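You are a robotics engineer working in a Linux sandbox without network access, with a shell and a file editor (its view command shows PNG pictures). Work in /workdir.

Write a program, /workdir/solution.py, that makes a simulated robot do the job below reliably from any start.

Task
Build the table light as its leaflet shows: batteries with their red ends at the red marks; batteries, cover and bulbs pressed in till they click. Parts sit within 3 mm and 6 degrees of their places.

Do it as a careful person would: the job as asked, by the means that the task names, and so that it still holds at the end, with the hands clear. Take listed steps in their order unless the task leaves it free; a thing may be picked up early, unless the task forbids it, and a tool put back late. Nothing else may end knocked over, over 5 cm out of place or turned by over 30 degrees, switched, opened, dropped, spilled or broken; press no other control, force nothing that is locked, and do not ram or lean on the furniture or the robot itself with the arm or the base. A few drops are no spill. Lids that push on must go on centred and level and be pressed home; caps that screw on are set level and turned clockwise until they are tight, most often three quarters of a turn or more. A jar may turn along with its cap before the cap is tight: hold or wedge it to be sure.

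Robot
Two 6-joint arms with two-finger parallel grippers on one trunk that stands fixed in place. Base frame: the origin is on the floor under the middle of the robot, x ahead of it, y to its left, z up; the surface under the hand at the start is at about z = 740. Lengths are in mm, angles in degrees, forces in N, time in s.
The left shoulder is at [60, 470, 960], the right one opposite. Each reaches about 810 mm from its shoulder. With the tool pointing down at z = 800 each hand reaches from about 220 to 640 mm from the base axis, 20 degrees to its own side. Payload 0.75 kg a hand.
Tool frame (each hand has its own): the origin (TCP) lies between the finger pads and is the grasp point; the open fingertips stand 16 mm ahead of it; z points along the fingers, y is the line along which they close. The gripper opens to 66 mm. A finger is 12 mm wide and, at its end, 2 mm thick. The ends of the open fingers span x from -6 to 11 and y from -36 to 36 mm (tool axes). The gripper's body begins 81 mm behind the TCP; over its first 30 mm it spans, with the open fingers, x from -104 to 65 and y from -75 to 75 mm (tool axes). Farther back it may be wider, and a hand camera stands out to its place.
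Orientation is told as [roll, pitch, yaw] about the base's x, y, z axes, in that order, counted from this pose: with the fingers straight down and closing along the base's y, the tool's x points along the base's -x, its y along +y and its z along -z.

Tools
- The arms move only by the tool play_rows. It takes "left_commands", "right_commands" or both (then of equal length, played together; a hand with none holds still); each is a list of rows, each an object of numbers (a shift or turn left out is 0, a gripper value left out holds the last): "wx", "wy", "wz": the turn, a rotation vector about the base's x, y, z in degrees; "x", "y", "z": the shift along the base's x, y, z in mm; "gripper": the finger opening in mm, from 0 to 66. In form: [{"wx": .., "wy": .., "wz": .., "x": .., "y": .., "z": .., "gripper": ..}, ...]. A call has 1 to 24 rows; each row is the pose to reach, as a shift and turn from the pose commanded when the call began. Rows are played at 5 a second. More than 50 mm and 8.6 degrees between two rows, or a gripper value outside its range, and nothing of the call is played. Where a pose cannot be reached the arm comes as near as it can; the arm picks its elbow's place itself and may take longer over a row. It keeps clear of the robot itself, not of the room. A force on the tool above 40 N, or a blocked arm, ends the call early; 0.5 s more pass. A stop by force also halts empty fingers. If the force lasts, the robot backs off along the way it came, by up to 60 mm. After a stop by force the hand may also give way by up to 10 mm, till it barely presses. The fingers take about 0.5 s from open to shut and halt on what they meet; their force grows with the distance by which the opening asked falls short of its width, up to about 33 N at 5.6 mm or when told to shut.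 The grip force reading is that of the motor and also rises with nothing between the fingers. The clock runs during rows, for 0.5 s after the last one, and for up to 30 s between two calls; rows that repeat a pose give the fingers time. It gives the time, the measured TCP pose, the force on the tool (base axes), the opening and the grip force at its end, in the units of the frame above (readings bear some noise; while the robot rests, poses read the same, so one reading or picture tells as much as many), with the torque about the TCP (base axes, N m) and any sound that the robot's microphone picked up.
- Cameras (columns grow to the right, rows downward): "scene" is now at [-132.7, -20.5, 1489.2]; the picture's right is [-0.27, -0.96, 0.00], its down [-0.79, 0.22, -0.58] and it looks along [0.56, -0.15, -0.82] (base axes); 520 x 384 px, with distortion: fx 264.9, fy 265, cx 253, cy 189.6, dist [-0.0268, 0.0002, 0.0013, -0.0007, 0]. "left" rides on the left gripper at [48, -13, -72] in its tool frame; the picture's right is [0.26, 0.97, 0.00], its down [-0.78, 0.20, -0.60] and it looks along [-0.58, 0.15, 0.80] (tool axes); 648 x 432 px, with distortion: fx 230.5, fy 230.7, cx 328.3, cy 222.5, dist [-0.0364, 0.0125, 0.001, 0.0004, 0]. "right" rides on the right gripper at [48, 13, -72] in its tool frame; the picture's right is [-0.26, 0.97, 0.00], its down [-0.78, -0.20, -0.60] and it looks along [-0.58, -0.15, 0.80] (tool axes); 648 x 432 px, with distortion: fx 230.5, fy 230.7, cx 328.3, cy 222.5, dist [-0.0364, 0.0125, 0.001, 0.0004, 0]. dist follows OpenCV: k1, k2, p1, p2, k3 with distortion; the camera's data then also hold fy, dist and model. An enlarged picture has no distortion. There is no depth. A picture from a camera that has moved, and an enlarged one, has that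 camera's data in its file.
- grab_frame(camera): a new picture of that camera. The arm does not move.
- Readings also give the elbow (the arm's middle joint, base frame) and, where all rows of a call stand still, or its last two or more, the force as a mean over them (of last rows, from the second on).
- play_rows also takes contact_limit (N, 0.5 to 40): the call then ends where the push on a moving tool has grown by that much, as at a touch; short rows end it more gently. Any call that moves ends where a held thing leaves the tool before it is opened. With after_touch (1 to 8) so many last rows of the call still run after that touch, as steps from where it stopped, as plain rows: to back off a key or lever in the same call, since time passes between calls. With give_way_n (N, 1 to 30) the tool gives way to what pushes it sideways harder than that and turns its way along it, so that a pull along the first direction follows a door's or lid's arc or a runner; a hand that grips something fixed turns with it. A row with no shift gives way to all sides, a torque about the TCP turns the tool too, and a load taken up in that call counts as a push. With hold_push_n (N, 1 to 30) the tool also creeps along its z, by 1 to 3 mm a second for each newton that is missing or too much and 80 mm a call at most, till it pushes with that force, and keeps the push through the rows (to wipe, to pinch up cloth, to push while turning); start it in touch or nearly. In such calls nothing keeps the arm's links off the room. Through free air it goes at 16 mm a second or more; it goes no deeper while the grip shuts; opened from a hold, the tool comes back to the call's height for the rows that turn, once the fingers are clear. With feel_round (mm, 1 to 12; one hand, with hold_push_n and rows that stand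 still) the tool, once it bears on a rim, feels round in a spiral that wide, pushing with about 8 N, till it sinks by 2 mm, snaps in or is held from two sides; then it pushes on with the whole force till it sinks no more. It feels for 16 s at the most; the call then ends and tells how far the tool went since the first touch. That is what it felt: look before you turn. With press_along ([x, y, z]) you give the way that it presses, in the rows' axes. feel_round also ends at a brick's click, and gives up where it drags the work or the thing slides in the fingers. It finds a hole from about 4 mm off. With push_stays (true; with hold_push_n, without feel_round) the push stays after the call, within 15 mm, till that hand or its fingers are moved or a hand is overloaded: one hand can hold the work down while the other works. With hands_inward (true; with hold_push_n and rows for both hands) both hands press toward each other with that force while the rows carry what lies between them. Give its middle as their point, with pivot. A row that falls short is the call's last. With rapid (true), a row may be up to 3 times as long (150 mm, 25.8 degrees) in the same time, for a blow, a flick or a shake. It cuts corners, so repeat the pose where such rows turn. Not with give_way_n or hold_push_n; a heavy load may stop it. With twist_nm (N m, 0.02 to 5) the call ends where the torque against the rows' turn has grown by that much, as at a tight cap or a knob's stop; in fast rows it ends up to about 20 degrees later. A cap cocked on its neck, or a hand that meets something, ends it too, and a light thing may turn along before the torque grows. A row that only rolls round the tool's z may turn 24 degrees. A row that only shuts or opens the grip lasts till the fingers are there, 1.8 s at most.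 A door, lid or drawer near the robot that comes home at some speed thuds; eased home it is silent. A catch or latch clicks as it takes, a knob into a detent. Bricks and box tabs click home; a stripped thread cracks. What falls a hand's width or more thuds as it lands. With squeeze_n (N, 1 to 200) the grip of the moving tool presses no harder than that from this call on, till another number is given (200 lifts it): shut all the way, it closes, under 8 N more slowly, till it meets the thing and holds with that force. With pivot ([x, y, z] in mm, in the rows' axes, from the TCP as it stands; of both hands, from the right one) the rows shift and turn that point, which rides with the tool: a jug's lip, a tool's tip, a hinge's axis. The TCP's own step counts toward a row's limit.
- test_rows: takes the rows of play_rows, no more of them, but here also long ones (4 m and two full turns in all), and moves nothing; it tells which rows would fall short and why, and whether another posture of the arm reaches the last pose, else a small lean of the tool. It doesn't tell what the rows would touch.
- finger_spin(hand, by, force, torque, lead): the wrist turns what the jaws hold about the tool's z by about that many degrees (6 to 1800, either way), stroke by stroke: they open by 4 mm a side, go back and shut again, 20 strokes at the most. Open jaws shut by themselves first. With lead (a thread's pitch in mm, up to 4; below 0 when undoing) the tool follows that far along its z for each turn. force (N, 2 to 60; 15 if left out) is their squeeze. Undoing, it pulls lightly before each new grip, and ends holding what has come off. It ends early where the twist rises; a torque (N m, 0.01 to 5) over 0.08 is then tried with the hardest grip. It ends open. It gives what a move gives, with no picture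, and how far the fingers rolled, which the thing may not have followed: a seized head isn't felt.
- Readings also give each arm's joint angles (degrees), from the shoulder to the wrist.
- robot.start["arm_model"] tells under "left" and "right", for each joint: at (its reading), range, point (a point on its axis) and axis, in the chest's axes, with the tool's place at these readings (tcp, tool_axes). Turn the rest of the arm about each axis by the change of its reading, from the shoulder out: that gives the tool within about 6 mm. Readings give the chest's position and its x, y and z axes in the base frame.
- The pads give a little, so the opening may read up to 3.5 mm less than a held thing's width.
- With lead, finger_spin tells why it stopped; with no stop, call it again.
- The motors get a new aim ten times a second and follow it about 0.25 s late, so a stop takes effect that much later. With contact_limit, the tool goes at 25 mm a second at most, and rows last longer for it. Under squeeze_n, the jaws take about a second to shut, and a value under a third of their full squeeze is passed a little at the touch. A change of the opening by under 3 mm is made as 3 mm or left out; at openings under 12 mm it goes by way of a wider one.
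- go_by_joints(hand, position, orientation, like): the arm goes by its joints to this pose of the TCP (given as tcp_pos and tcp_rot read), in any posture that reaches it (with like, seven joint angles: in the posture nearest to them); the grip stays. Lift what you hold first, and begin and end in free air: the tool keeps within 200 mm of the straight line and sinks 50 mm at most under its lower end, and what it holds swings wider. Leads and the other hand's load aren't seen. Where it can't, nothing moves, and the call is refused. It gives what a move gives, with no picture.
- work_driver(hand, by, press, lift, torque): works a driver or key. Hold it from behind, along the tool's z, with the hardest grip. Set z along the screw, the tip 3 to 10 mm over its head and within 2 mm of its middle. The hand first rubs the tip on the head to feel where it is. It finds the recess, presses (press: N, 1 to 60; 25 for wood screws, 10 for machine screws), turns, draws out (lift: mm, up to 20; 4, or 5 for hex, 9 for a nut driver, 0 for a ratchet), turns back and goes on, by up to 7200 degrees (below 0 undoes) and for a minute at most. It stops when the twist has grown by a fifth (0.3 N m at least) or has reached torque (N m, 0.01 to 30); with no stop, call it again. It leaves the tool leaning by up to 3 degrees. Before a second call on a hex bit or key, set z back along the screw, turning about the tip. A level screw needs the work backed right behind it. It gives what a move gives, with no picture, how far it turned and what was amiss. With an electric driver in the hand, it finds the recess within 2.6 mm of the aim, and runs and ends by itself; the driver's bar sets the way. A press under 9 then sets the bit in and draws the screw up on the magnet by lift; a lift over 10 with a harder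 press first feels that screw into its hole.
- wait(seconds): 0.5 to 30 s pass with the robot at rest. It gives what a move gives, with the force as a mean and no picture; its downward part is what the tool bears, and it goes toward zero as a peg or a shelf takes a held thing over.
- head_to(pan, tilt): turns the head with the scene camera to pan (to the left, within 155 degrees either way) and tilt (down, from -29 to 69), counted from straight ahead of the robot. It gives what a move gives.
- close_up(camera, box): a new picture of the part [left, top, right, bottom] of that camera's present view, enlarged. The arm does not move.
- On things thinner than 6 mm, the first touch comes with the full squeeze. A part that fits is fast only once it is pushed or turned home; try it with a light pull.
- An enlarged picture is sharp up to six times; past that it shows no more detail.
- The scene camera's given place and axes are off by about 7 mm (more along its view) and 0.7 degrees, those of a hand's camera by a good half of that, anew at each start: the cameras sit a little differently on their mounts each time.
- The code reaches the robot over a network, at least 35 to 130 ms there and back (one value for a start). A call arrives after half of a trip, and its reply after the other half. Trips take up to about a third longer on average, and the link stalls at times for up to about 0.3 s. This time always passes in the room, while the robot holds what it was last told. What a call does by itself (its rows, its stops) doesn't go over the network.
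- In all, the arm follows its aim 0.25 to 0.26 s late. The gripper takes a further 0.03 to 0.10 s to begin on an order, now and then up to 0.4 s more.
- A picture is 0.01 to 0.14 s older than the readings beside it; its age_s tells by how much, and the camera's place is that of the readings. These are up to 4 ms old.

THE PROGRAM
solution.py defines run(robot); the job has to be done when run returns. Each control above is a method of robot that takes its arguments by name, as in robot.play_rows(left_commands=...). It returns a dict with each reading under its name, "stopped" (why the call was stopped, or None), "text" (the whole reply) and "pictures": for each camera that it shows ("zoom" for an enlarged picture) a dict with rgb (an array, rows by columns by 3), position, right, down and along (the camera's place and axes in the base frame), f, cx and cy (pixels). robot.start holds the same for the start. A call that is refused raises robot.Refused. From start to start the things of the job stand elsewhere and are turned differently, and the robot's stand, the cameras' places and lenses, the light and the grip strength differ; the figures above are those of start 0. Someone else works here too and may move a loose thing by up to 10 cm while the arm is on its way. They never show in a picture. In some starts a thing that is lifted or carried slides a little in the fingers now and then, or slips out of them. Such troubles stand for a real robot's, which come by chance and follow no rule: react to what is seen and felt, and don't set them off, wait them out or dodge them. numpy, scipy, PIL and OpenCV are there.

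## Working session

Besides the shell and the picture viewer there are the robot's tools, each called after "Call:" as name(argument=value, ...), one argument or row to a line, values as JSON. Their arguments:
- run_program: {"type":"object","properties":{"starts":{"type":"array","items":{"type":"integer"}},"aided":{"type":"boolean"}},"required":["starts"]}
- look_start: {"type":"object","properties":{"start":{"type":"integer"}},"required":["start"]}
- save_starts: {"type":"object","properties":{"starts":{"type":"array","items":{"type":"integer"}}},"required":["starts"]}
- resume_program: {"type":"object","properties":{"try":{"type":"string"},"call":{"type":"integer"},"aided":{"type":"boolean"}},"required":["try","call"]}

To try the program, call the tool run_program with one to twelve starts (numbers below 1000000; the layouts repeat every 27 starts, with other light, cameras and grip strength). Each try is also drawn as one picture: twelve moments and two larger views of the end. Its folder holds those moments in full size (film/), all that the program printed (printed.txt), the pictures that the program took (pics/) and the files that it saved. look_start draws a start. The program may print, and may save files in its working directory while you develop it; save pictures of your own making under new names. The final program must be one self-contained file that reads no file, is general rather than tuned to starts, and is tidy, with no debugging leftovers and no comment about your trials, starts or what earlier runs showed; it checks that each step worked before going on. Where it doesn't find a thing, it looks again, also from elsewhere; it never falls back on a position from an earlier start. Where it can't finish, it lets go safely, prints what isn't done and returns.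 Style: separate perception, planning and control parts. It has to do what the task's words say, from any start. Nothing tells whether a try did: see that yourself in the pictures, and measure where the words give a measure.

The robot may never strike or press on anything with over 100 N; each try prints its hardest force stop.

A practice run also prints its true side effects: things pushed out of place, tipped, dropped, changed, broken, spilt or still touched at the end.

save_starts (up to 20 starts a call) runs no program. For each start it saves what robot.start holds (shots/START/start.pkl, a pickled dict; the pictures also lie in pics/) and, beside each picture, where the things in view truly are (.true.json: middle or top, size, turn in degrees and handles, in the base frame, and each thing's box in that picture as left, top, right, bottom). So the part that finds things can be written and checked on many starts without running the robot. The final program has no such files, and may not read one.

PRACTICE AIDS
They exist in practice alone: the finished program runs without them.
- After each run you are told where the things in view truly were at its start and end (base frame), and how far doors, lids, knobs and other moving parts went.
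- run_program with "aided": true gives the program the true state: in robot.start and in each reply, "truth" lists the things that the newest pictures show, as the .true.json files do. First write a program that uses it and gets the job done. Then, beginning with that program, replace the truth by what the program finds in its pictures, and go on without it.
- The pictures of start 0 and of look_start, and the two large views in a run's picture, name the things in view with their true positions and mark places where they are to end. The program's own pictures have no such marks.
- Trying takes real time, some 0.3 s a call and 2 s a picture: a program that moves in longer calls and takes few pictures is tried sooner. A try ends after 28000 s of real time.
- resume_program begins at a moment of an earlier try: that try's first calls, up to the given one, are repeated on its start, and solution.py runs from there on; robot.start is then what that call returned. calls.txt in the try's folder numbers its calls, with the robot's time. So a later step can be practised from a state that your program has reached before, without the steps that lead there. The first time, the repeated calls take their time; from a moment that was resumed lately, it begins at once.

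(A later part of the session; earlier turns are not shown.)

Call:
run_program(
  starts=[300,301,302,303,304,305,306,307,308,309,310,311],
)

```text
start 300: the program ran to its end; ended at 1246 s after 976 calls; force stops 0; side effects: none; picture: runs/049_start300/film.png
truly, at the start (base frame, mm): table light base middle [558.0, 10.0, 761.0], turned -179.0 degrees; short stem middle [572.0, 350.0, 778.0], turned 93.0 degrees; red shade middle [398.0, -278.0, 768.0], turned -132.0 degrees; medium stem middle [328.0, 445.0, 780.0], turned 69.0 degrees; yellow shade middle [651.0, -137.0, 768.0], turned 14.0 degrees; tall stem middle [325.0, 321.0, 790.0], turned 150.0 degrees; green shade middle [465.0, -274.0, 768.0], turned -100.0 degrees; medium stem middle [409.0, 215.0, 789.0], turned 92.0 degrees; purple shade middle [526.0, -115.0, 768.0], turned 21.0 degrees; short stem middle [420.0, 152.0, 758.0], turned -14.0 degrees; blue shade middle [394.0, -142.0, 768.0], turned -32.0 degrees; push-in bulb middle [558.0, 414.0, 755.0], turned -124.0 degrees; battery middle [603.0, 287.0, 755.0], turned -27.0 degrees; battery middle [667.0, 232.0, 755.0], turned 122.0 degrees; battery cover middle [641.0, -230.0, 759.0], turned 30.0 degrees; red tiffin tin middle [379.0, 602.0, 763.0], turned -90.0 degrees
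truly, at the end (base frame, mm): table light base middle [493.0, 10.0, 761.0], turned -176.0 degrees; red shade middle [594.0, -12.0, 817.0], turned -145.0 degrees; medium stem middle [445.0, -21.0, 792.0], turned 139.0 degrees; yellow shade middle [546.0, -15.0, 837.0], turned 1.0 degrees; green shade middle [495.0, -19.0, 857.0], turned 9.0 degrees; purple shade middle [444.0, -21.0, 837.0], turned -19.0 degrees; blue shade middle [396.0, -25.0, 817.0], turned 17.0 degrees; battery cover middle [492.0, 37.0, 781.0], turned 3.0 degrees; red tiffin tin middle [379.0, 602.0, 763.0], turned -90.0 degrees; tiffin lid middle [430.0, 498.0, 754.0], turned 90.0 degrees
base: not found where it was
base: not found where it was
base: not found where it was
bulb: no click here, so it is tried elsewhere
stem: not found where it was
bulb: it cannot be put there as it sits in the fingers
The light is built.

start 301: the program ran to its end; ended at 1356 s after 1002 calls; force stops 0; side effects: none; picture: runs/049_start301/film.png
truly, at the start (base frame, mm): table light base middle [543.0, -33.0, 761.0], turned 94.0 degrees; short stem middle [303.0, 256.0, 779.0], turned 86.0 degrees; red shade middle [400.0, -403.0, 768.0], turned -147.0 degrees; medium stem middle [223.0, 309.0, 780.0], turned 89.0 degrees; yellow shade middle [519.0, -313.0, 768.0], turned -26.0 degrees; tall stem middle [420.0, 159.0, 798.0], turned 88.0 degrees; green shade middle [335.0, -424.0, 768.0], turned -60.0 degrees; medium stem middle [250.0, 195.0, 788.0], turned -122.0 degrees; purple shade middle [223.0, -244.0, 765.0], turned -175.0 degrees; short stem middle [222.0, 137.0, 770.0], turned -90.0 degrees; blue shade middle [351.0, -287.0, 768.0], turned -140.0 degrees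; push-in bulb middle [518.0, 145.0, 755.0], turned -99.0 degrees; push-in bulb middle [425.0, 335.0, 755.0], turned 136.0 degrees; push-in bulb middle [560.0, 152.0, 755.0], turned 46.0 degrees; push-in bulb middle [485.0, 245.0, 755.0], turned -85.0 degrees; push-in bulb middle [399.0, 212.0, 755.0], turned 101.0 degrees
truly, at the end (base frame, mm): table light base middle [371.0, -11.0, 761.0], turned 138.0 degrees; short stem middle [278.0, 35.0, 782.0], turned 84.0 degrees; red shade middle [425.0, -99.0, 817.0], turned 104.0 degrees; medium stem middle [315.0, 1.0, 792.0], turned -151.0 degrees; yellow shade middle [389.0, -65.0, 837.0], turned 114.0 degrees; tall stem middle [352.0, -32.0, 802.0], turned 159.0 degrees; green shade middle [352.0, -32.0, 857.0], turned 171.0 degrees; medium stem middle [389.0, -65.0, 792.0], turned -12.0 degrees; purple shade middle [315.0, 2.0, 837.0], turned 135.0 degrees; short stem middle [426.0, -99.0, 782.0], turned 128.0 degrees; blue shade middle [277.0, 35.0, 817.0], turned 81.0 degrees; push-in bulb middle [426.0, -99.0, 824.0], turned 78.0 degrees; push-in bulb middle [315.0, 1.0, 844.0], turned 83.0 degrees; push-in bulb middle [352.0, -32.0, 864.0], turned 42.0 degrees; push-in bulb middle [389.0, -65.0, 844.0], turned 73.0 degrees; push-in bulb middle [278.0, 35.0, 824.0], turned 67.0 degrees
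base: not found where it was
stem: it does not go in
bulb: no click here, so it is tried elsewhere
bulb: no click here, so it is tried elsewhere
bulb: no click here, so it is tried elsewhere
the fingers met something on the way down
bulb: no click here, so it is tried elsewhere
The light is built.

start 302: the program ran to its end; ended at 1387 s after 1009 calls; force stops 0; side effects: none; picture: runs/049_start302/film.png
truly, at the start (base frame, mm): table light base middle [453.0, -20.0, 761.0], turned -23.0 degrees; short stem middle [261.0, 329.0, 778.0], turned -129.0 degrees; red shade middle [351.0, -295.0, 768.0], turned -9.0 degrees; medium stem middle [427.0, 118.0, 780.0], turned -9.0 degrees; yellow shade middle [533.0, -345.0, 768.0], turned 169.0 degrees; tall stem middle [493.0, 434.0, 754.0], turned -5.0 degrees; green shade middle [277.0, -383.0, 768.0], turned -45.0 degrees; medium stem middle [232.0, 126.0, 780.0], turned -115.0 degrees; purple shade middle [350.0, -411.0, 768.0], turned -50.0 degrees; short stem middle [499.0, 225.0, 778.0], turned 64.0 degrees; blue shade middle [561.0, -248.0, 768.0], turned 110.0 degrees; push-in bulb middle [419.0, 370.0, 755.0], turned 113.0 degrees; push-in bulb middle [540.0, 163.0, 755.0], turned -158.0 degrees; push-in bulb middle [559.0, 268.0, 755.0], turned 81.0 degrees; push-in bulb middle [253.0, 219.0, 755.0], turned 173.0 degrees; battery middle [587.0, 215.0, 755.0], turned 2.0 degrees
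truly, at the end (base frame, mm): table light base middle [387.0, -17.0, 761.0], turned -22.0 degrees; short stem middle [304.0, 46.0, 782.0], turned -139.0 degrees; red shade middle [305.0, 46.0, 817.0], turned 72.0 degrees; medium stem middle [351.0, 28.0, 792.0], turned 72.0 degrees; yellow shade middle [351.0, 27.0, 837.0], turned -137.0 degrees; green shade middle [397.0, 9.0, 857.0], turned 66.0 degrees; medium stem middle [444.0, -9.0, 792.0], turned 6.0 degrees; purple shade middle [443.0, -10.0, 837.0], turned 51.0 degrees; short stem middle [490.0, -27.0, 782.0], turned 115.0 degrees; blue shade middle [491.0, -27.0, 817.0], turned -109.0 degrees; push-in bulb middle [490.0, -27.0, 824.0], turned 90.0 degrees; push-in bulb middle [351.0, 28.0, 844.0], turned 80.0 degrees; push-in bulb middle [397.0, 9.0, 864.0], turned 99.0 degrees; push-in bulb middle [444.0, -9.0, 844.0], turned 63.0 degrees; battery middle [403.0, -52.0, 780.0], turned -22.0 degrees; battery cover middle [377.0, -42.0, 781.0], turned -22.0 degrees
bulb: no click here, so it is tried elsewhere
bulb: no click here, so it is tried elsewhere
bulb: no click here, so it is tried elsewhere
The light is built.

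start 303: the program ran to its end; ended at 1092 s after 781 calls; force stops 0; side effects: none; picture: runs/049_start303/film.png
truly, at the start (base frame, mm): table light base middle [357.0, 32.0, 761.0], turned -162.0 degrees; short stem middle [290.0, 310.0, 779.0], turned 90.0 degrees; red shade middle [429.0, -297.0, 768.0], turned -139.0 degrees; medium stem middle [615.0, 358.0, 754.0], turned -52.0 degrees; yellow shade middle [524.0, -295.0, 768.0], turned 31.0 degrees; tall stem middle [222.0, 289.0, 790.0], turned -69.0 degrees; green shade middle [246.0, -321.0, 768.0], turned -127.0 degrees; medium stem middle [388.0, 335.0, 788.0], turned 120.0 degrees; purple shade middle [442.0, -151.0, 768.0], turned 77.0 degrees; short stem middle [445.0, 197.0, 778.0], turned -106.0 degrees; blue shade middle [502.0, -175.0, 768.0], turned -100.0 degrees; push-in bulb middle [522.0, 213.0, 755.0], turned 77.0 degrees; push-in bulb middle [493.0, 309.0, 755.0], turned 90.0 degrees; push-in bulb middle [243.0, 177.0, 751.0], turned -109.0 degrees; push-in bulb middle [537.0, 316.0, 755.0], turned 179.0 degrees; push-in bulb middle [596.0, 213.0, 747.0], turned -16.0 degrees
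truly, at the end (base frame, mm): table light base middle [357.0, 32.0, 761.0], turned -163.0 degrees; short stem middle [461.0, 35.0, 782.0], turned -171.0 degrees; red shade middle [461.0, 35.0, 817.0], turned 90.0 degrees; medium stem middle [413.0, 21.0, 792.0], turned -58.0 degrees; yellow shade middle [413.0, 20.0, 837.0], turned 100.0 degrees; green shade middle [366.0, 5.0, 857.0], turned 104.0 degrees; medium stem middle [318.0, -10.0, 792.0], turned 41.0 degrees; purple shade middle [319.0, -10.0, 837.0], turned 106.0 degrees; short stem middle [271.0, -24.0, 782.0], turned 75.0 degrees; blue shade middle [271.0, -24.0, 817.0], turned -70.0 degrees; push-in bulb middle [271.0, -24.0, 824.0], turned 95.0 degrees; push-in bulb middle [413.0, 21.0, 844.0], turned 53.0 degrees; push-in bulb middle [318.0, -10.0, 844.0], turned 176.0 degrees; push-in bulb middle [461.0, 35.0, 824.0], turned -10.0 degrees; battery cover middle [349.0, 58.0, 781.0], turned 18.0 degrees; red tiffin tin middle [279.0, 602.0, 763.0], turned -90.0 degrees
stem: not found where it was
bulb: no click here, so it is tried elsewhere
bulb: no click here, so it is tried elsewhere
bulb: no click here, so it is tried elsewhere
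The light is built.

start 304: the program ran to its end; ended at 1492 s after 1169 calls; force stops 0; side effects: none; picture: runs/049_start304/film.png
truly, at the start (base frame, mm): table light base middle [398.0, -21.0, 761.0], turned 54.0 degrees; short stem middle [391.0, 230.0, 778.0], turned 16.0 degrees; red shade middle [434.0, -194.0, 768.0], turned 44.0 degrees; medium stem middle [226.0, 359.0, 780.0], turned -85.0 degrees; yellow shade middle [529.0, -334.0, 768.0], turned 62.0 degrees; tall stem middle [608.0, 277.0, 785.0], turned 15.0 degrees; green shade middle [342.0, -225.0, 768.0], turned -24.0 degrees; medium stem middle [224.0, 141.0, 780.0], turned 134.0 degrees; purple shade middle [219.0, -328.0, 764.0], turned -88.0 degrees; short stem middle [514.0, 240.0, 778.0], turned -21.0 degrees; blue shade middle [357.0, -395.0, 768.0], turned -139.0 degrees; push-in bulb middle [479.0, 366.0, 755.0], turned -131.0 degrees; push-in bulb middle [389.0, 368.0, 755.0], turned 161.0 degrees; push-in bulb middle [290.0, 332.0, 768.0], turned -71.0 degrees; push-in bulb middle [484.0, 307.0, 755.0], turned -162.0 degrees; push-in bulb middle [538.0, 395.0, 751.0], turned 112.0 degrees
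truly, at the end (base frame, mm): table light base middle [355.0, -40.0, 761.0], turned -13.0 degrees; short stem middle [459.0, -36.0, 782.0], turned -103.0 degrees; red shade middle [265.0, 9.0, 817.0], turned 94.0 degrees; medium stem middle [410.0, -24.0, 792.0], turned 57.0 degrees; yellow shade middle [312.0, -3.0, 837.0], turned 103.0 degrees; tall stem middle [361.0, -13.0, 802.0], turned 2.0 degrees; green shade middle [361.0, -14.0, 857.0], turned 47.0 degrees; medium stem middle [313.0, -2.0, 792.0], turned -55.0 degrees; purple shade middle [410.0, -24.0, 837.0], turned 82.0 degrees; short stem middle [264.0, 9.0, 782.0], turned 148.0 degrees; blue shade middle [458.0, -36.0, 817.0], turned 92.0 degrees; push-in bulb middle [410.0, -24.0, 844.0], turned 56.0 degrees; push-in bulb middle [361.0, -13.0, 864.0], turned 39.0 degrees; push-in bulb middle [313.0, -2.0, 844.0], turned 56.0 degrees; battery middle [321.0, -60.0, 780.0], turned -13.0 degrees; battery middle [377.0, -73.0, 781.0], turned -12.0 degrees
bulb: no click here, so it is tried elsewhere
bulb: no click here, so it is tried elsewhere
bulb: no click here, so it is tried elsewhere
bulb: no click here, so it is tried elsewhere
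bulb: no click here, so it is tried elsewhere
bulb: no click here, so it is tried elsewhere
The light is built.

start 305: the program ran to its end; ended at 1211 s after 872 calls; force stops 0; side effects: none; picture: runs/049_start305/film.png
truly, at the start (base frame, mm): table light base middle [356.0, 19.0, 761.0], turned -162.0 degrees; short stem middle [247.0, 172.0, 770.0], turned -43.0 degrees; red shade middle [224.0, -147.0, 764.0], turned -179.0 degrees; medium stem middle [432.0, 217.0, 765.0], turned -106.0 degrees; yellow shade middle [530.0, -211.0, 768.0], turned 111.0 degrees; tall stem middle [245.0, 407.0, 798.0], turned -180.0 degrees; green shade middle [404.0, -300.0, 768.0], turned 44.0 degrees; medium stem middle [221.0, 244.0, 780.0], turned 131.0 degrees; purple shade middle [474.0, -284.0, 768.0], turned -79.0 degrees; short stem middle [506.0, 298.0, 778.0], turned 163.0 degrees; blue shade middle [482.0, -117.0, 768.0], turned 89.0 degrees; push-in bulb middle [500.0, 422.0, 755.0], turned -76.0 degrees; push-in bulb middle [397.0, 431.0, 755.0], turned -102.0 degrees; push-in bulb middle [307.0, 171.0, 747.0], turned 174.0 degrees; push-in bulb middle [399.0, 318.0, 755.0], turned -131.0 degrees; push-in bulb middle [533.0, 345.0, 755.0], turned -5.0 degrees
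truly, at the end (base frame, mm): table light base middle [357.0, 22.0, 761.0], turned -162.0 degrees; red shade middle [461.0, 26.0, 817.0], turned 24.0 degrees; medium stem middle [318.0, -20.0, 792.0], turned -109.0 degrees; yellow shade middle [413.0, 10.0, 837.0], turned 166.0 degrees; green shade middle [365.0, -5.0, 857.0], turned 154.0 degrees; purple shade middle [318.0, -21.0, 837.0], turned -79.0 degrees; short stem middle [461.0, 26.0, 782.0], turned 63.0 degrees; blue shade middle [270.0, -35.0, 817.0], turned 68.0 degrees; push-in bulb middle [270.0, -35.0, 824.0], turned 99.0 degrees; push-in bulb middle [318.0, -20.0, 844.0], turned 117.0 degrees; push-in bulb middle [413.0, 11.0, 844.0], turned 64.0 degrees; push-in bulb middle [461.0, 26.0, 824.0], turned 79.0 degrees; battery middle [375.0, 57.0, 781.0], turned -161.0 degrees; battery middle [321.0, 39.0, 781.0], turned -163.0 degrees; battery cover middle [348.0, 48.0, 781.0], turned -162.0 degrees; red tiffin tin middle [279.0, 602.0, 763.0], turned -90.0 degrees
base: not found where it was
bulb: no click here, so it is tried elsewhere
bulb: no click here, so it is tried elsewhere
bulb: no click here, so it is tried elsewhere
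bulb: no click here, so it is tried elsewhere
bulb: no click here, so it is tried elsewhere
bulb: not found where it was
The light is built.

start 306: the program ran to its end; ended at 1381 s after 1038 calls; force stops 0; side effects: none; picture: runs/049_start306/film.png
truly, at the start (base frame, mm): table light base middle [372.0, -23.0, 761.0], turned -141.0 degrees; short stem middle [241.0, 259.0, 778.0], turned -58.0 degrees; red shade middle [351.0, -395.0, 768.0], turned -34.0 degrees; medium stem middle [225.0, 361.0, 780.0], turned -26.0 degrees; yellow shade middle [228.0, -427.0, 764.0], turned 82.0 degrees; tall stem middle [400.0, 295.0, 798.0], turned -71.0 degrees; green shade middle [450.0, -276.0, 768.0], turned -172.0 degrees; medium stem middle [484.0, 219.0, 788.0], turned -3.0 degrees; purple shade middle [553.0, -182.0, 768.0], turned 65.0 degrees; short stem middle [227.0, 156.0, 770.0], turned 84.0 degrees; blue shade middle [441.0, -390.0, 768.0], turned 80.0 degrees; push-in bulb middle [456.0, 426.0, 747.0], turned -54.0 degrees; push-in bulb middle [344.0, 145.0, 755.0], turned 47.0 degrees; push-in bulb middle [504.0, 157.0, 755.0], turned 139.0 degrees; push-in bulb middle [480.0, 406.0, 747.0], turned -53.0 degrees; push-in bulb middle [582.0, 112.0, 747.0], turned 124.0 degrees
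truly, at the end (base frame, mm): table light base middle [369.0, -25.0, 761.0], turned -140.0 degrees; short stem middle [310.0, -111.0, 782.0], turned 32.0 degrees; red shade middle [463.0, 17.0, 817.0], turned 104.0 degrees; medium stem middle [425.0, -15.0, 792.0], turned -4.0 degrees; yellow shade middle [426.0, -15.0, 837.0], turned -83.0 degrees; tall stem middle [387.0, -47.0, 802.0], turned -47.0 degrees; green shade middle [387.0, -47.0, 857.0], turned 94.0 degrees; medium stem middle [348.0, -79.0, 792.0], turned 19.0 degrees; purple shade middle [348.0, -80.0, 837.0], turned 64.0 degrees; short stem middle [464.0, 18.0, 782.0], turned -166.0 degrees; blue shade middle [310.0, -112.0, 817.0], turned -11.0 degrees; push-in bulb middle [464.0, 18.0, 824.0], turned -28.0 degrees; push-in bulb middle [425.0, -15.0, 844.0], turned 134.0 degrees; push-in bulb middle [387.0, -47.0, 864.0], turned 86.0 degrees; push-in bulb middle [348.0, -79.0, 844.0], turned -139.0 degrees; push-in bulb middle [310.0, -111.0, 824.0], turned 82.0 degrees
the fingers met something on the way down
the fingers met something on the way down
the left arm stopped: stopped in row 6 (left hand): the held thing left the tool; the commanded pose is now the measured one
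bulb: no click here, so it is tried elsewhere
bulb: no click here, so it is tried elsewhere
bulb: no click here, so it is tried elsewhere
the fingers met something on the way down
bulb: no click here, so it is tried elsewhere
The light is built.

start 307: the program ran to its end; ended at 1167 s after 862 calls; force stops 0; side effects: none; picture: runs/049_start307/film.png
truly, at the start (base frame, mm): table light base middle [434.0, -117.0, 761.0], turned -1.0 degrees; short stem middle [413.0, 155.0, 778.0], turned 22.0 degrees; red shade middle [241.0, -264.0, 764.0], turned -30.0 degrees; medium stem middle [355.0, 196.0, 789.0], turned 90.0 degrees; yellow shade middle [340.0, -368.0, 768.0], turned -84.0 degrees; tall stem middle [486.0, 268.0, 798.0], turned -167.0 degrees; green shade middle [250.0, -468.0, 768.0], turned -20.0 degrees; medium stem middle [323.0, 23.0, 780.0], turned -26.0 degrees; purple shade middle [436.0, -448.0, 768.0], turned 167.0 degrees; short stem middle [238.0, 202.0, 778.0], turned 176.0 degrees; blue shade middle [338.0, -507.0, 768.0], turned -90.0 degrees; push-in bulb middle [407.0, 90.0, 755.0], turned 47.0 degrees; push-in bulb middle [567.0, 238.0, 755.0], turned -70.0 degrees; push-in bulb middle [198.0, 119.0, 747.0], turned -144.0 degrees; push-in bulb middle [463.0, 106.0, 755.0], turned 0.0 degrees; battery middle [568.0, 89.0, 755.0], turned -53.0 degrees
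truly, at the end (base frame, mm): table light base middle [364.0, -69.0, 761.0], turned -4.0 degrees; short stem middle [466.0, -48.0, 782.0], turned 138.0 degrees; red shade middle [266.0, -36.0, 817.0], turned 178.0 degrees; medium stem middle [317.0, -38.0, 792.0], turned -140.0 degrees; yellow shade middle [317.0, -39.0, 837.0], turned 136.0 degrees; tall stem middle [366.0, -42.0, 802.0], turned -67.0 degrees; green shade middle [367.0, -42.0, 857.0], turned -150.0 degrees; medium stem middle [416.0, -45.0, 792.0], turned -46.0 degrees; purple shade middle [416.0, -46.0, 837.0], turned 47.0 degrees; short stem middle [266.0, -35.0, 782.0], turned -143.0 degrees; blue shade middle [466.0, -47.0, 817.0], turned 157.0 degrees; push-in bulb middle [266.0, -35.0, 824.0], turned 73.0 degrees; push-in bulb middle [416.0, -45.0, 844.0], turned -59.0 degrees; push-in bulb middle [366.0, -42.0, 864.0], turned 89.0 degrees; push-in bulb middle [317.0, -38.0, 844.0], turned 91.0 degrees; push-in bulb middle [466.0, -48.0, 824.0], turned -84.0 degrees
bulb: no click here, so it is tried elsewhere
The light is built.

start 308: the program ran to its end; ended at 1215 s after 903 calls; force stops 0; side effects: none; picture: runs/049_start308/film.png
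truly, at the start (base frame, mm): table light base middle [500.0, 19.0, 761.0], turned 32.0 degrees; short stem middle [285.0, 306.0, 758.0], turned 98.0 degrees; red shade middle [331.0, -246.0, 768.0], turned -26.0 degrees; medium stem middle [453.0, 317.0, 788.0], turned 3.0 degrees; yellow shade middle [604.0, -160.0, 768.0], turned 46.0 degrees; tall stem middle [288.0, 376.0, 798.0], turned -35.0 degrees; green shade middle [319.0, -328.0, 768.0], turned -125.0 degrees; medium stem middle [340.0, 238.0, 789.0], turned 90.0 degrees; purple shade middle [315.0, -165.0, 768.0], turned -143.0 degrees; short stem middle [405.0, 191.0, 778.0], turned 73.0 degrees; blue shade middle [418.0, -335.0, 768.0], turned -12.0 degrees; push-in bulb middle [460.0, 468.0, 747.0], turned -76.0 degrees; push-in bulb middle [304.0, 123.0, 747.0], turned -90.0 degrees; push-in bulb middle [613.0, 393.0, 755.0], turned 40.0 degrees; push-in bulb middle [302.0, 427.0, 755.0], turned -112.0 degrees; push-in bulb middle [549.0, 309.0, 755.0], turned -53.0 degrees
truly, at the end (base frame, mm): table light base middle [407.0, -20.0, 761.0], turned -9.0 degrees; short stem middle [510.0, -8.0, 782.0], turned -37.0 degrees; red shade middle [313.0, 23.0, 817.0], turned 43.0 degrees; medium stem middle [461.0, -1.0, 792.0], turned 83.0 degrees; yellow shade middle [362.0, 14.0, 837.0], turned 15.0 degrees; tall stem middle [411.0, 7.0, 802.0], turned 75.0 degrees; green shade middle [412.0, 7.0, 857.0], turned 115.0 degrees; medium stem middle [362.0, 15.0, 792.0], turned -130.0 degrees; purple shade middle [461.0, -1.0, 837.0], turned 66.0 degrees; short stem middle [313.0, 23.0, 782.0], turned 124.0 degrees; blue shade middle [510.0, -8.0, 817.0], turned -163.0 degrees; push-in bulb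 middle [461.0, -1.0, 844.0], turned 178.0 degrees; push-in bulb middle [411.0, 7.0, 864.0], turned 51.0 degrees; push-in bulb middle [362.0, 15.0, 844.0], turned 115.0 degrees; push-in bulb middle [510.0, -8.0, 824.0], turned 72.0 degrees; battery middle [375.0, -42.0, 780.0], turned -8.0 degrees
cover: not found where it was
bulb: no click here, so it is tried elsewhere
bulb: no click here, so it is tried elsewhere
bulb: no click here, so it is tried elsewhere
bulb: no click here, so it is tried elsewhere
bulb: no click here, so it is tried elsewhere
The light is built.

start 309: the program ran to its end; ended at 1120 s after 861 calls; force stops 0; side effects: none; picture: runs/049_start309/film.png
truly, at the start (base frame, mm): table light base middle [502.0, 27.0, 761.0], turned -21.0 degrees; short stem middle [542.0, 252.0, 778.0], turned -67.0 degrees; red shade middle [287.0, -241.0, 765.0], turned 122.0 degrees; medium stem middle [464.0, 425.0, 788.0], turned -81.0 degrees; yellow shade middle [533.0, -329.0, 768.0], turned -173.0 degrees; tall stem middle [529.0, 432.0, 798.0], turned -94.0 degrees; green shade middle [441.0, -246.0, 768.0], turned 123.0 degrees; medium stem middle [297.0, 171.0, 780.0], turned -62.0 degrees; purple shade middle [356.0, -261.0, 768.0], turned -9.0 degrees; short stem middle [439.0, 285.0, 778.0], turned 105.0 degrees; blue shade middle [439.0, -154.0, 768.0], turned 43.0 degrees; push-in bulb middle [299.0, 394.0, 755.0], turned -17.0 degrees; push-in bulb middle [596.0, 366.0, 755.0], turned -101.0 degrees; push-in bulb middle [570.0, 167.0, 747.0], turned -85.0 degrees; push-in bulb middle [531.0, 327.0, 755.0], turned 141.0 degrees; push-in bulb middle [515.0, 382.0, 755.0], turned -164.0 degrees
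truly, at the end (base frame, mm): table light base middle [399.0, 0.0, 761.0], turned -9.0 degrees; short stem middle [503.0, 12.0, 782.0], turned -28.0 degrees; red shade middle [305.0, 42.0, 817.0], turned -52.0 degrees; medium stem middle [354.0, 35.0, 792.0], turned -131.0 degrees; yellow shade middle [354.0, 35.0, 837.0], turned 107.0 degrees; tall stem middle [403.0, 28.0, 802.0], turned 177.0 degrees; green shade middle [403.0, 28.0, 857.0], turned 14.0 degrees; medium stem middle [453.0, 20.0, 792.0], turned 79.0 degrees; purple shade middle [453.0, 20.0, 837.0], turned 61.0 degrees; short stem middle [305.0, 42.0, 782.0], turned 106.0 degrees; blue shade middle [503.0, 13.0, 817.0], turned 151.0 degrees; push-in bulb middle [305.0, 42.0, 824.0], turned 75.0 degrees; push-in bulb middle [453.0, 20.0, 844.0], turned 58.0 degrees; push-in bulb middle [403.0, 28.0, 864.0], turned -89.0 degrees; push-in bulb middle [354.0, 35.0, 844.0], turned -156.0 degrees; battery middle [367.0, -22.0, 780.0], turned -10.0 degrees
bulb: no click here, so it is tried elsewhere
bulb: no click here, so it is tried elsewhere
The light is built.

start 310: the program ran to its end; ended at 1125 s after 823 calls; force stops 0; side effects: none; picture: runs/049_start310/film.png
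truly, at the start (base frame, mm): table light base middle [517.0, 48.0, 761.0], turned 145.0 degrees; short stem middle [273.0, 345.0, 770.0], turned -69.0 degrees; red shade middle [269.0, -354.0, 764.0], turned 140.0 degrees; medium stem middle [441.0, 377.0, 788.0], turned 168.0 degrees; yellow shade middle [304.0, -279.0, 768.0], turned -119.0 degrees; tall stem middle [342.0, 383.0, 799.0], turned 90.0 degrees; green shade middle [375.0, -236.0, 768.0], turned 140.0 degrees; medium stem middle [394.0, 167.0, 757.0], turned 178.0 degrees; purple shade middle [572.0, -240.0, 768.0], turned 19.0 degrees; short stem middle [465.0, 444.0, 770.0], turned -135.0 degrees; blue shade middle [569.0, -318.0, 768.0], turned -92.0 degrees; push-in bulb middle [610.0, 204.0, 755.0], turned -166.0 degrees; push-in bulb middle [578.0, 409.0, 755.0], turned -75.0 degrees; push-in bulb middle [288.0, 407.0, 755.0], turned -139.0 degrees; push-in bulb middle [582.0, 254.0, 755.0], turned -76.0 degrees; push-in bulb middle [621.0, 415.0, 755.0], turned 174.0 degrees
truly, at the end (base frame, mm): table light base middle [459.0, -16.0, 761.0], turned -175.0 degrees; short stem middle [362.0, -53.0, 782.0], turned 132.0 degrees; red shade middle [561.0, -36.0, 817.0], turned -20.0 degrees; medium stem middle [512.0, -40.0, 792.0], turned -105.0 degrees; yellow shade middle [511.0, -41.0, 837.0], turned -35.0 degrees; tall stem middle [462.0, -44.0, 802.0], turned -170.0 degrees; green shade middle [463.0, -44.0, 857.0], turned 11.0 degrees; medium stem middle [412.0, -48.0, 792.0], turned -102.0 degrees; purple shade middle [412.0, -48.0, 837.0], turned 2.0 degrees; short stem middle [562.0, -36.0, 782.0], turned 8.0 degrees; blue shade middle [362.0, -53.0, 817.0], turned -143.0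 degrees; push-in bulb middle [562.0, -36.0, 824.0], turned 113.0 degrees; push-in bulb middle [462.0, -44.0, 864.0], turned 120.0 degrees; push-in bulb middle [412.0, -48.0, 844.0], turned 161.0 degrees; battery middle [485.0, 13.0, 781.0], turned -176.0 degrees; battery cover middle [457.0, 11.0, 781.0], turned -175.0 degrees
stem: not found where it was
bulb: no click here, so it is tried elsewhere
The light is built.

start 311: the program ran to its end; ended at 1374 s after 1071 calls; force stops 0; side effects: none; picture: runs/049_start311/film.png
truly, at the start (base frame, mm): table light base middle [389.0, -66.0, 761.0], turned -17.0 degrees; short stem middle [429.0, 293.0, 767.0], turned 120.0 degrees; red shade middle [396.0, -473.0, 768.0], turned -132.0 degrees; medium stem middle [424.0, 103.0, 788.0], turned 5.0 degrees; yellow shade middle [547.0, -348.0, 768.0], turned -31.0 degrees; tall stem middle [491.0, 348.0, 790.0], turned -86.0 degrees; green shade middle [225.0, -419.0, 766.0], turned 120.0 degrees; medium stem middle [222.0, 251.0, 780.0], turned 106.0 degrees; purple shade middle [559.0, -244.0, 768.0], turned 29.0 degrees; short stem middle [287.0, 84.0, 778.0], turned 98.0 degrees; blue shade middle [369.0, -308.0, 768.0], turned -75.0 degrees; push-in bulb middle [504.0, 287.0, 755.0], turned 88.0 degrees; push-in bulb middle [513.0, 201.0, 755.0], turned 37.0 degrees; push-in bulb middle [492.0, 169.0, 755.0], turned 120.0 degrees; push-in bulb middle [204.0, 202.0, 747.0], turned 91.0 degrees; push-in bulb middle [223.0, 105.0, 747.0], turned -104.0 degrees
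truly, at the end (base frame, mm): table light base middle [389.0, -65.0, 761.0], turned -17.0 degrees; short stem middle [493.0, -67.0, 782.0], turned 31.0 degrees; red shade middle [301.0, -10.0, 817.0], turned 98.0 degrees; medium stem middle [445.0, -53.0, 792.0], turned -65.0 degrees; yellow shade middle [349.0, -24.0, 837.0], turned -61.0 degrees; green shade middle [397.0, -39.0, 857.0], turned -68.0 degrees; medium stem middle [349.0, -24.0, 792.0], turned -114.0 degrees; purple shade middle [445.0, -54.0, 837.0], turned 25.0 degrees; short stem middle [301.0, -9.0, 782.0], turned 139.0 degrees; blue shade middle [493.0, -67.0, 817.0], turned 136.0 degrees; push-in bulb middle [493.0, -67.0, 824.0], turned 97.0 degrees; push-in bulb middle [349.0, -24.0, 844.0], turned 6.0 degrees; push-in bulb middle [397.0, -38.0, 864.0], turned -173.0 degrees; push-in bulb middle [445.0, -53.0, 844.0], turned 83.0 degrees; push-in bulb middle [301.0, -9.0, 824.0], turned 53.0 degrees; battery middle [354.0, -82.0, 780.0], turned -17.0 degrees
stem: it does not go in
stem: it does not go in
bulb: no click here, so it is tried elsewhere
The light is built.
```

```bash
cd /workdir && cat tools/ends.py | head -30; cat tools/bats.py | head -40; cat /tmp/m.py | head -30; ls runs/049_start300 runs/049_start300/film; head -5 runs/049_start300/calls.txt
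```

```text
"""ends.py BATCH start:x,y ...: the last zoom that shows the base, cropped -> v/a.png"""
import sys,glob,json,re,cv2,numpy as np
ims=[]
for a in sys.argv[2:]:
    s,xy=a.split(':'); P=np.r_[[float(v) for v in xy.split(',')],800]
    fs=sorted(glob.glob(f'/workdir/runs/{sys.argv[1]}_start{s}/pics/*_zoom.json'),key=lambda f:int(f.split('/')[-1].split('_')[0]))[-12:]
    best=None
    for f in fs:
        c=json.load(open(f)); im=cv2.imread(f[:-5]+'.png')
        if c['position'][2]<1300: continue
        d=P-np.array(c['position']); z=d@np.array(c['along']); uv=np.array([c['cx'],c['cy']])+c['f']*np.array([d@np.array(c['right']),d@np.array(c['down'])])/z
        m=min(*uv,*(np.array(im.shape[1::-1])-uv))
        if best is None or m>best[0]: best=(m,im,uv,c['f']/z)
    m,im,uv,k=best; z=1.2/k
    out=cv2.warpAffine(im,np.c_[z*np.eye(2),np.array([160,175])-z*uv],(320,350),flags=cv2.INTER_CUBIC)
    out=np.clip((out/255.)**.7*270,0,255).astype(np.uint8); cv2.putText(out,s,(3,16),0,.6,(255,255,0),2); ims.append(out)
while len(ims)%4: ims.append(0*ims[0])
cv2.imwrite('/workdir/v/a.png',np.vstack([np.hstack(ims[i:i+4]) for i in range(0,len(ims),4)]))
"""bats.py BATCH start:x,y,yaw ...: the holder with both batteries in, base +x to the right -> v/a.png"""
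import sys,glob,json,cv2,numpy as np
ims=[]
for a in sys.argv[2:]:
    s,xy=a.split(':'); x,y,yaw=[float(v) for v in xy.split(',')]; t=np.radians(yaw); R=np.array([[np.cos(t),-np.sin(t)],[np.sin(t),np.cos(t)]])
    u,v=np.meshgrid(np.arange(-90,90,.5),np.arange(15,-70,-.5)); P=np.dstack([np.dstack([u,v])@R.T+[x,y],0*u+782])
    fs=sorted(glob.glob(f'/workdir/runs/{sys.argv[1]}_start{s}/pics/*_zoom.json'),key=lambda f:int(f.split('/')[-1].split('_')[0]))
    best=(-1,None)
    for f in fs[:170]:
        c=json.load(open(f))
        if c['position'][2]<1300 or c['f']<1000: continue
        im=cv2.imread(f[:-5]+'.png'); d=P-c['position']; z=d@c['along']
        out=cv2.remap(im,(c['cx']+c['f']*(d@c['right'])/z).astype('f'),(c['cy']+c['f']*(d@c['down'])/z).astype('f'),cv2.INTER_CUBIC)
        o=out.astype(int); n=((o[...,0]>o[...,2]+12)&(o[...,0]>o[...,1])).sum()
        if n>best[0]: best=(n,out)
    out=np.clip((best[1]/255.)**.7*270,0,255).astype(np.uint8); cv2.putText(out,s,(3,16),0,.6,(255,255,0),2); ims.append(out)
while len(ims)%4: ims.append(0*ims[0])
cv2.imwrite('/workdir/v/a.png',np.vstack([np.hstack(ims[i:i+4]) for i in range(0,len(ims),4)]))
import numpy as np
# base x,y,yaw; then true x,y,z of the red, yellow, green, purple, blue shades
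D={200:[410,-17,-7, 314,22,817, 364,16,837, 413,11,857, 464,4,837, 512,-2,817],
201:[407,-3,-6, 311,35,817, 360,30,837, 409,25,857, 460,20,837, 509,15,817],
202:[457,-11,-175, 558,-30,817, 509,-34,837, 459,-38,857, 409,-44,837, 359,-48,817],
203:[388,-64,-17, 301,-9,817, 350,-23,837, 397,-37,857, 444,-53,837, 493,-67,817],
204:[410,31,161, 494,-29,817, 448,-13,837, 400,4,857, 354,21,837, 307,37,817],
205:[360,-63,-25, 280,4,817, 327,-18,837, 372,-38,857, 417,-58,837, 463,-80,817],
206:[387,-9,172, 482,-51,817, 433,-45,837, 383,-37,857, 333,-30,837, 284,-24,817],
207:[428,-19,81, 384,-113,817, 391,-63,837, 401,-15,857, 408,35,837, 415,84,817],
208:[432,22,91, 405,-78,817, 404,-27,837, 404,21,857, 404,72,837, 403,121,817],
209:[464,25,-157, 567,39,817, 521,19,837, 475,-2,857, 429,-20,837, 382,-40,817],
210:[432,-13,89, 402,-112,817, 403,-62,837, 404,-12,857, 405,38,837, 405,87,817],
211:[455,-80,99, 443,-183,817, 435,-134,837, 427,-84,857, 419,-34,837, 412,14,817]}
for s,d in D.items():
    a=np.radians(d[2]); R=np.array([[np.cos(a),-np.sin(a)],[np.sin(a),np.cos(a)]]); P=np.array(d[3:],float).reshape(5,3)
    want=np.c_[np.array([(50*i,28) for i in range(-2,3)])@R.T+d[:2],[817,837,857,837,817]]
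    print(s,np.linalg.norm(P-want,axis=1).round(1))
runs/049_start300:
calls.txt
film
film.png
pics
printed.txt
solution.py

runs/049_start300/film:
00_0s.png
01_44s.png
02_111s.png
03_155s.png
04_229s.png
05_340s.png
06_508s.png
07_657s.png
08_808s.png
09_900s.png
10_1086s.png
11_1246s.png
1 1.4 s go_by_joints
2 4.2 s go_by_joints
3 5.4 s head_to
4 5.4 s grab_frame
5 5.5 s close_up
```

```bash
cd /workdir && cat > /tmp/m2.py <<'E'
import numpy as np
D={300:[493,10,-176, 594,-12,817, 546,-15,837, 495,-19,857, 444,-21,837, 396,-25,817],
301:[371,-11,138, 425,-99,817, 389,-65,837, 352,-32,857, 315,2,837, 277,35,817],
302:[387,-17,-22, 305,46,817, 351,27,837, 397,9,857, 443,-10,837, 491,-27,817],
303:[357,32,-163, 461,35,817, 413,20,837, 366,5,857, 319,-10,837, 271,-24,817],
304:[355,-40,-13, 265,9,817, 312,-3,837, 361,-14,857, 410,-24,837, 458,-36,817],
305:[357,22,-162, 461,26,817, 413,10,837, 365,-5,857, 318,-21,837, 270,-35,817],
306:[369,-25,-140, 463,17,817, 426,-15,837, 387,-47,857, 348,-80,837, 310,-112,817],
307:[364,-69,-4, 266,-36,817, 317,-39,837, 367,-42,857, 416,-46,837, 466,-47,817],
308:[407,-20,-9, 313,23,817, 362,14,837, 412,7,857, 461,-1,837, 510,-8,817],
309:[399,0,-9, 305,42,817, 354,35,837, 403,28,857, 453,20,837, 503,13,817],
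310:[459,-16,-175, 561,-36,817, 511,-41,837, 463,-44,857, 412,-48,837, 362,-53,817],
311:[389,-65,-17, 301,-10,817, 349,-24,837, 397,-39,857, 445,-54,837, 493,-67,817]}
for s,d in D.items():
    a=np.radians(d[2]); R=np.array([[np.cos(a),-np.sin(a)],[np.sin(a),np.cos(a)]]); P=np.array(d[3:],float).reshape(5,3)
    want=np.c_[np.array([(50*i,28) for i in range(-2,3)])@R.T+d[:2],[817,837,857,837,817]]
    print(s,np.linalg.norm(P-want,axis=1).round(1))
E
python3 /tmp/m2.py
for s in 300 301 302 303 304 305 306 307 308 309 310 311; do echo -n "$s snaps $(grep -o snap runs/049_start$s/calls.txt | wc -l) thuds $(grep -o thud runs/049_start$s/calls.txt | wc -l); "; done; echo
python3 tools/ends.py 049 300:493,10 301:371,-11 302:387,-17 303:357,32 304:355,-40 305:357,22 306:369,-25 307:364,-69 308:407,-20 309:399,0 310:459,-16 311:389,-65 && cp v/a.png v/ends49.png
python3 tools/bats.py 049 300:493,10,-176 301:371,-11,138 302:387,-17,-22 303:357,32,-163 304:355,-40,-13 305:357,22,-162 306:369,-25,-140 307:364,-69,-4 308:407,-20,-9 309:399,0,-9 310:459,-16,-175 311:389,-65,-17 && cp v/a.png v/bats49.png
```

```text
300 [1.3 1.3 1.1 1.2 0.8]
301 [1.6 0.5 0.3 0.4 1. ]
302 [0.5 0.7 0.5 0.9 1.7]
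303 [0.6 0.2 0.8 1.7 1.4]
304 [1.4 1.6 1.3 0.  1.1]
305 [0.4 0.8 0.8 0.9 0.8]
306 [1.  1.  0.6 1.6 1.3]
307 [1.9 1.7 1.4 1.5 1.1]
308 [0.5 1.5 0.9 0.9 0.1]
309 [1.4 0.5 0.5 0.3 1.3]
310 [0.8 1.5 1.6 0.4 0.4]
311 [1.2 0.5 0.8 1.2 0.5]
300 snaps 0 thuds 0; 301 snaps 0 thuds 0; 302 snaps 0 thuds 0; 303 snaps 0 thuds 0; 304 snaps 0 thuds 0; 305 snaps 0 thuds 0; 306 snaps 0 thuds 0; 307 snaps 0 thuds 0; 308 snaps 0 thuds 0; 309 snaps 0 thuds 0; 310 snaps 0 thuds 0; 311 snaps 0 thuds 0; 
```

View /workdir/v/ends49.png

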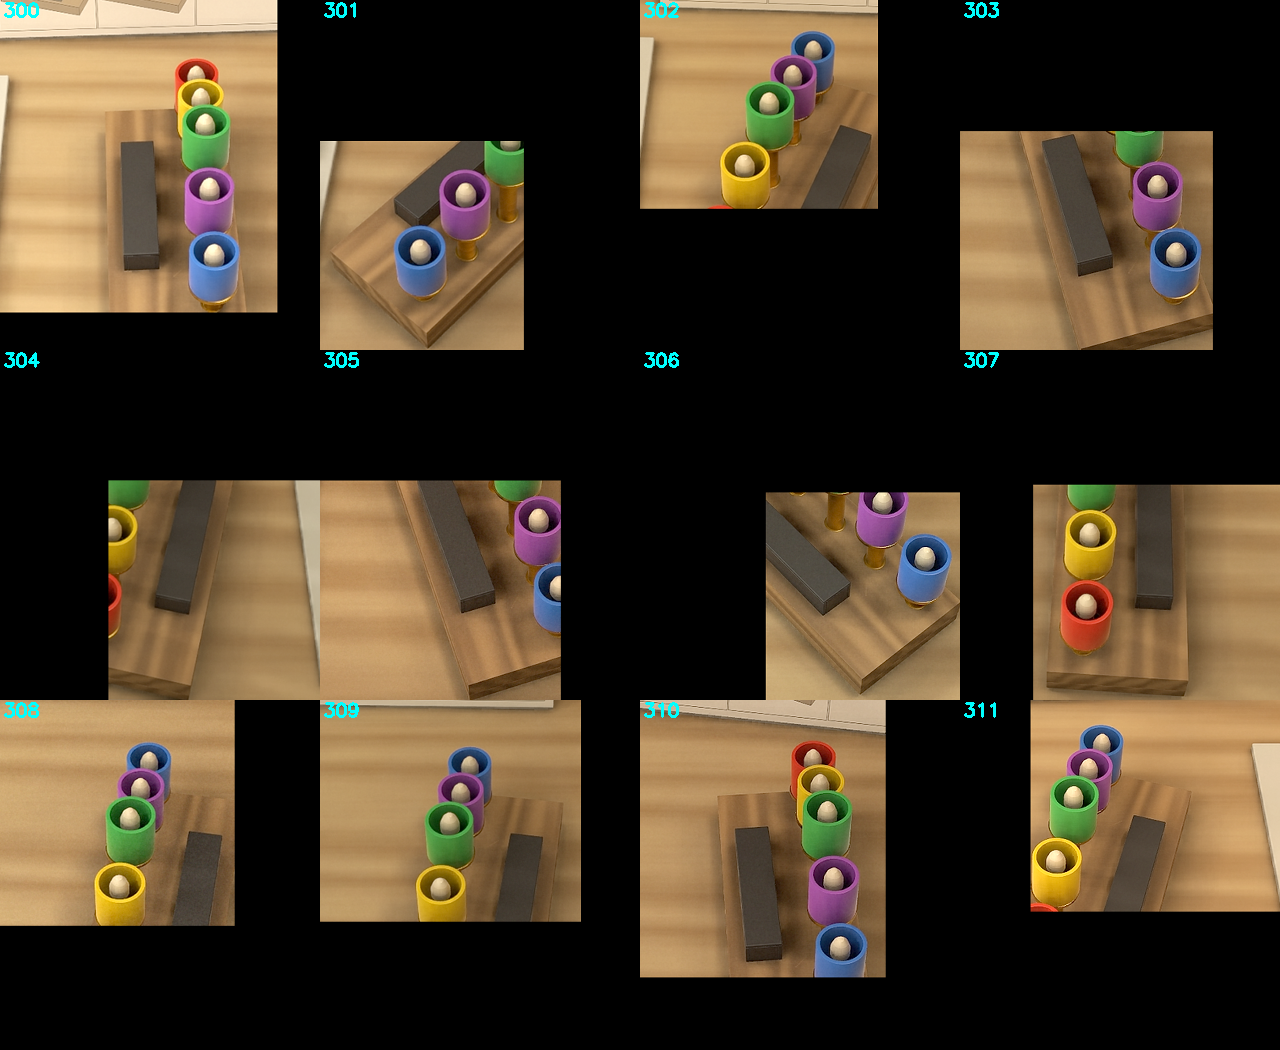

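View /workdir/v/bats49.png

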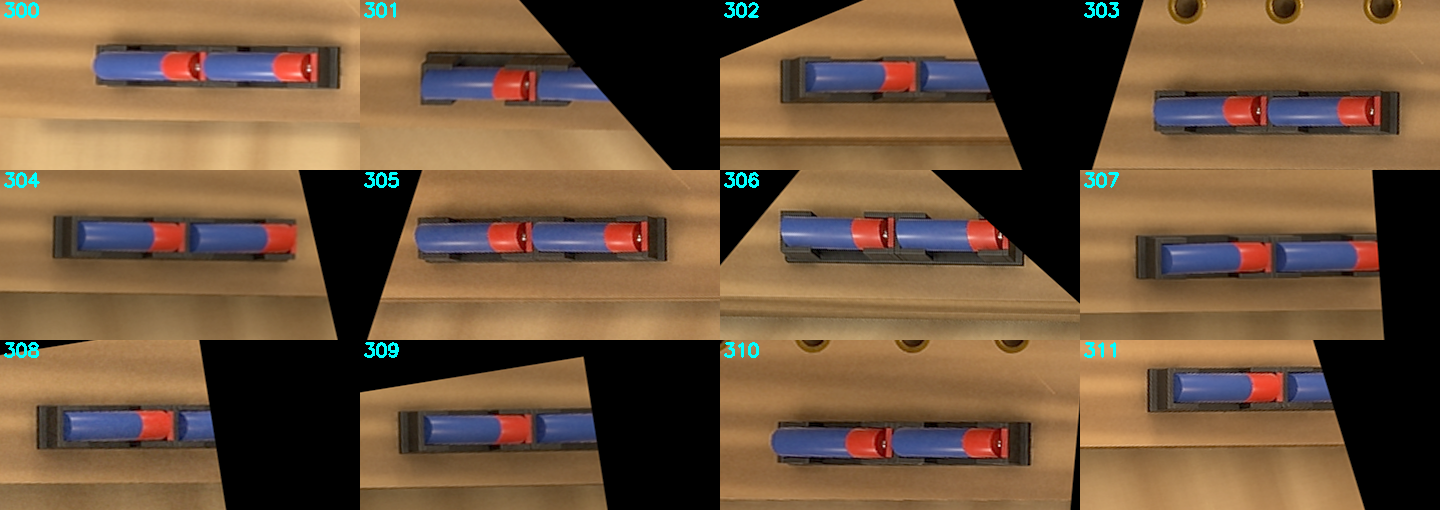

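```bash
cd /workdir && python3 - <<'E'
import cv2,glob,numpy as np
im=cv2.imread('runs/049_start300/film.png'); print(im.shape, cv2.imread(glob.glob('runs/049_start300/film/11_*')[0]).shape)
ims=[]
for s in range(300,312):
    f=cv2.imread(glob.glob(f'runs/049_start{s}/film/11_*')[0]); f=cv2.resize(f,(480,int(480*f.shape[0]/f.shape[1])),interpolation=cv2.INTER_AREA)
    f=np.clip((f/255.)**.75*265,0,255).astype(np.uint8); cv2.putText(f,str(s),(3,18),0,.7,(255,255,0),2); ims.append(f)
cv2.imwrite('v/a.png',np.vstack([np.hstack(ims[i:i+3]) for i in range(0,12,3)]))
E
grep -n -i "click" solution.py | cut -c1-170; sed -n '3470,3532p' solution.py
```

```text
(1000, 1280, 3) (400, 640, 3)
6:presses them home till they click, and checks each step before the next.
290:    matters to leave more; credit, how surely it is there; refusals, how often it would not click
1597:MOST_REFUSALS = 2  # after so many, a part is left in a seat though it does not click
1605:    def __init__(self, name, shape, T, entry, clear=None, clicks=False, on=None, tolerance=0.45, rank=0):
1606:        self.name, self.shape, self.T, self.clicks, self.on, self.rank = name, shape, T, clicks, on, rank
1608:        self.part, self.mute = None, False  # what is in it, and whether that failed to click
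1613:    batteries = [Seat("battery", BATTERY, on_axis(bay - (BATTERY_WITH_NUB / 2, 0, 0), (1, 0, 0)), 9.0, clicks=True)
1615:    cover = Seat("cover", COVER, pose(p=(0, HOLDER_Y, BOARD_TOP)), 12.0, clear=17.0, clicks=True)
1618:    bulbs = [Seat("bulb", BULB, shifted(top, -PIN * UP), PIN, clicks=True, on=stem, rank=stem.shape.length)
2073:        self.clicks, self.tolerance = (seat.clicks, seat.tolerance) if seat else (False, 0.5)
2454:        self.clicked, self.load, self.backlash = False, None, None
2501:        self.clicked = "snap" in heard or "click" in heard or self.clicked and "pop" not in heard
2674:        self.cover_rests = False  # whether the last overview showed the cover on the holder, not yet clicked
2935:                part = Thing(seat.name, seat.shape, shifted(bench.base.T @ seat.T, 2 * seat.clicks * UP))
2938:                    if not seat.clicks:
2945:            if seat.part and not seat.clicks:
3080:BOTTOM = 1.0  # a part that gets lower than this over its place has sunk past its click
3083:CLICK_PUSHES = (0.2, 0.45, 0.66)  # as shares of the fingers' squeeze: beyond that a part slides
3103:        self.silences = 0  # how often a press on the part's top has brought no click
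3104:        self.release, self.arm.clicked = FULL_OPENING, False
3107:    def clicked(self):
3108:        return self.spot.clicks and self.arm.clicked
3196:        """Puts the part into its guide and lets go of it there. A click counts, whatever follows it."""
3201:            if not self.clicked:
3203:        if self.clicked:
3209:            self.bench.seat(part, seat, mute=seat.clicks)
3244:        if self.clicked:
3249:        if not spot.clicks:
3257:            if self.clicked:
3269:        raise Misfit(f"{part.name}: no click here, so it is tried elsewhere")
3273:        is down or, if it is to click, till it clicks or slides in the fingers. Gives how low over
3280:            if self.off[2] < self.inside or self.clicked:
3286:        touch, heights = arm.lowered(touch, spot.entry - 2 - 2 * spot.clicks), [self.off[2]]
3288:            for newtons in arm.squeeze * np.array(CLICK_PUSHES) if spot.clicks else SEATING_PUSHES:
3289:                if self.clicked:
3295:                if heights[-1] < (-1.0 if spot.clicks else 1.3):
3300:        """Lets go of the part and presses on its top till it clicks, as the pads' friction alone
3301:        may be too weak for that. Tells whether the fingers stayed on it; without a click, makes
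3313:                if stays and not self.clicked:
3321:        if not self.clicked:
3518:        open_seats += [f"the click of a {seat.name}" for step in self.steps for seat in step if seat.mute]
        else:
            self.scout.seek(carry.part)

    def place_base(self):
        """Draws the base to where the arms can work on it, unless it has been found fit there."""
        for _ in range(4):
            if self.planner.base_is_settled() or not self.move_base(self.planner.best_drag(4.0)):
                return

    def move_base(self, plan):
        """Drags the base by the plan and finds it again; tells whether there was a plan."""
        if plan is None:
            return False
        arm, grip, path = plan
        try:
            self.drag(arm, grip, path)
        except Trouble as trouble:
            print(trouble)
            arm.misses.append(path[0] @ grip.T)
            arm.set_opening(grip.width + 10)
            self.crew.back_off(arm)
        self.scout.look_over()
        return True

    def drag(self, arm, grip, path):
        crew, bench, opening = self.crew, self.bench, grip.width + 10
        crew.travel(arm, arm.posture_for(shifted(path[0] @ grip.T, HOVER * UP)), bench.obstacles(), FULL_OPENING)
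        view = crew.eyes.from_hand(arm, apply(bench.base.T, bench.base.corners), 0.55)
        seen = gauge_guide(bench.base, view, bench.parts)
        if seen.share < 0.6:
            raise Lost("base: not found where it was")
        sag = take_hold(arm, seen.T @ grip.T, grip, opening)
        level = shifted(path, (seen.T[2, 3] - TABLE_Z) * UP) @ grip.T
        arm.follow(list(arm.posture_for(level[2::2])), speed=18)
        arm.relax(sag)
        bench.move_base(arm.tool @ inv(grip.T))
        arm.set_opening(opening)
        arm.glide(shifted(arm.tool, HOVER * UP), 9, sag)

    def finish(self):
        """Lets go of what is still held, clears the hands and tells what is not done."""
        if self.bench:
            for arm in self.crew.arms:
                try:
                    self.crew.retire(arm, self.bench)
                except Trouble as trouble:
                    print(f"The {arm.hand} hand could not be parked: {trouble}")
        open_seats = [seat.name for step in self.steps for seat in step if seat.part is None]
        open_seats += [f"the click of a {seat.name}" for step in self.steps for seat in step if seat.mute]
        if not self.steps or open_seats:
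            print("Not done:", ", ".join(open_seats) or "the whole light")
        else:
            print("The light is built.")


def run(robot):
    builder = Builder(robot)
    try:
        builder.prepare()
        builder.build()
    except Exception as fault:
        print("Stopped:", fault)
    builder.finish()
```

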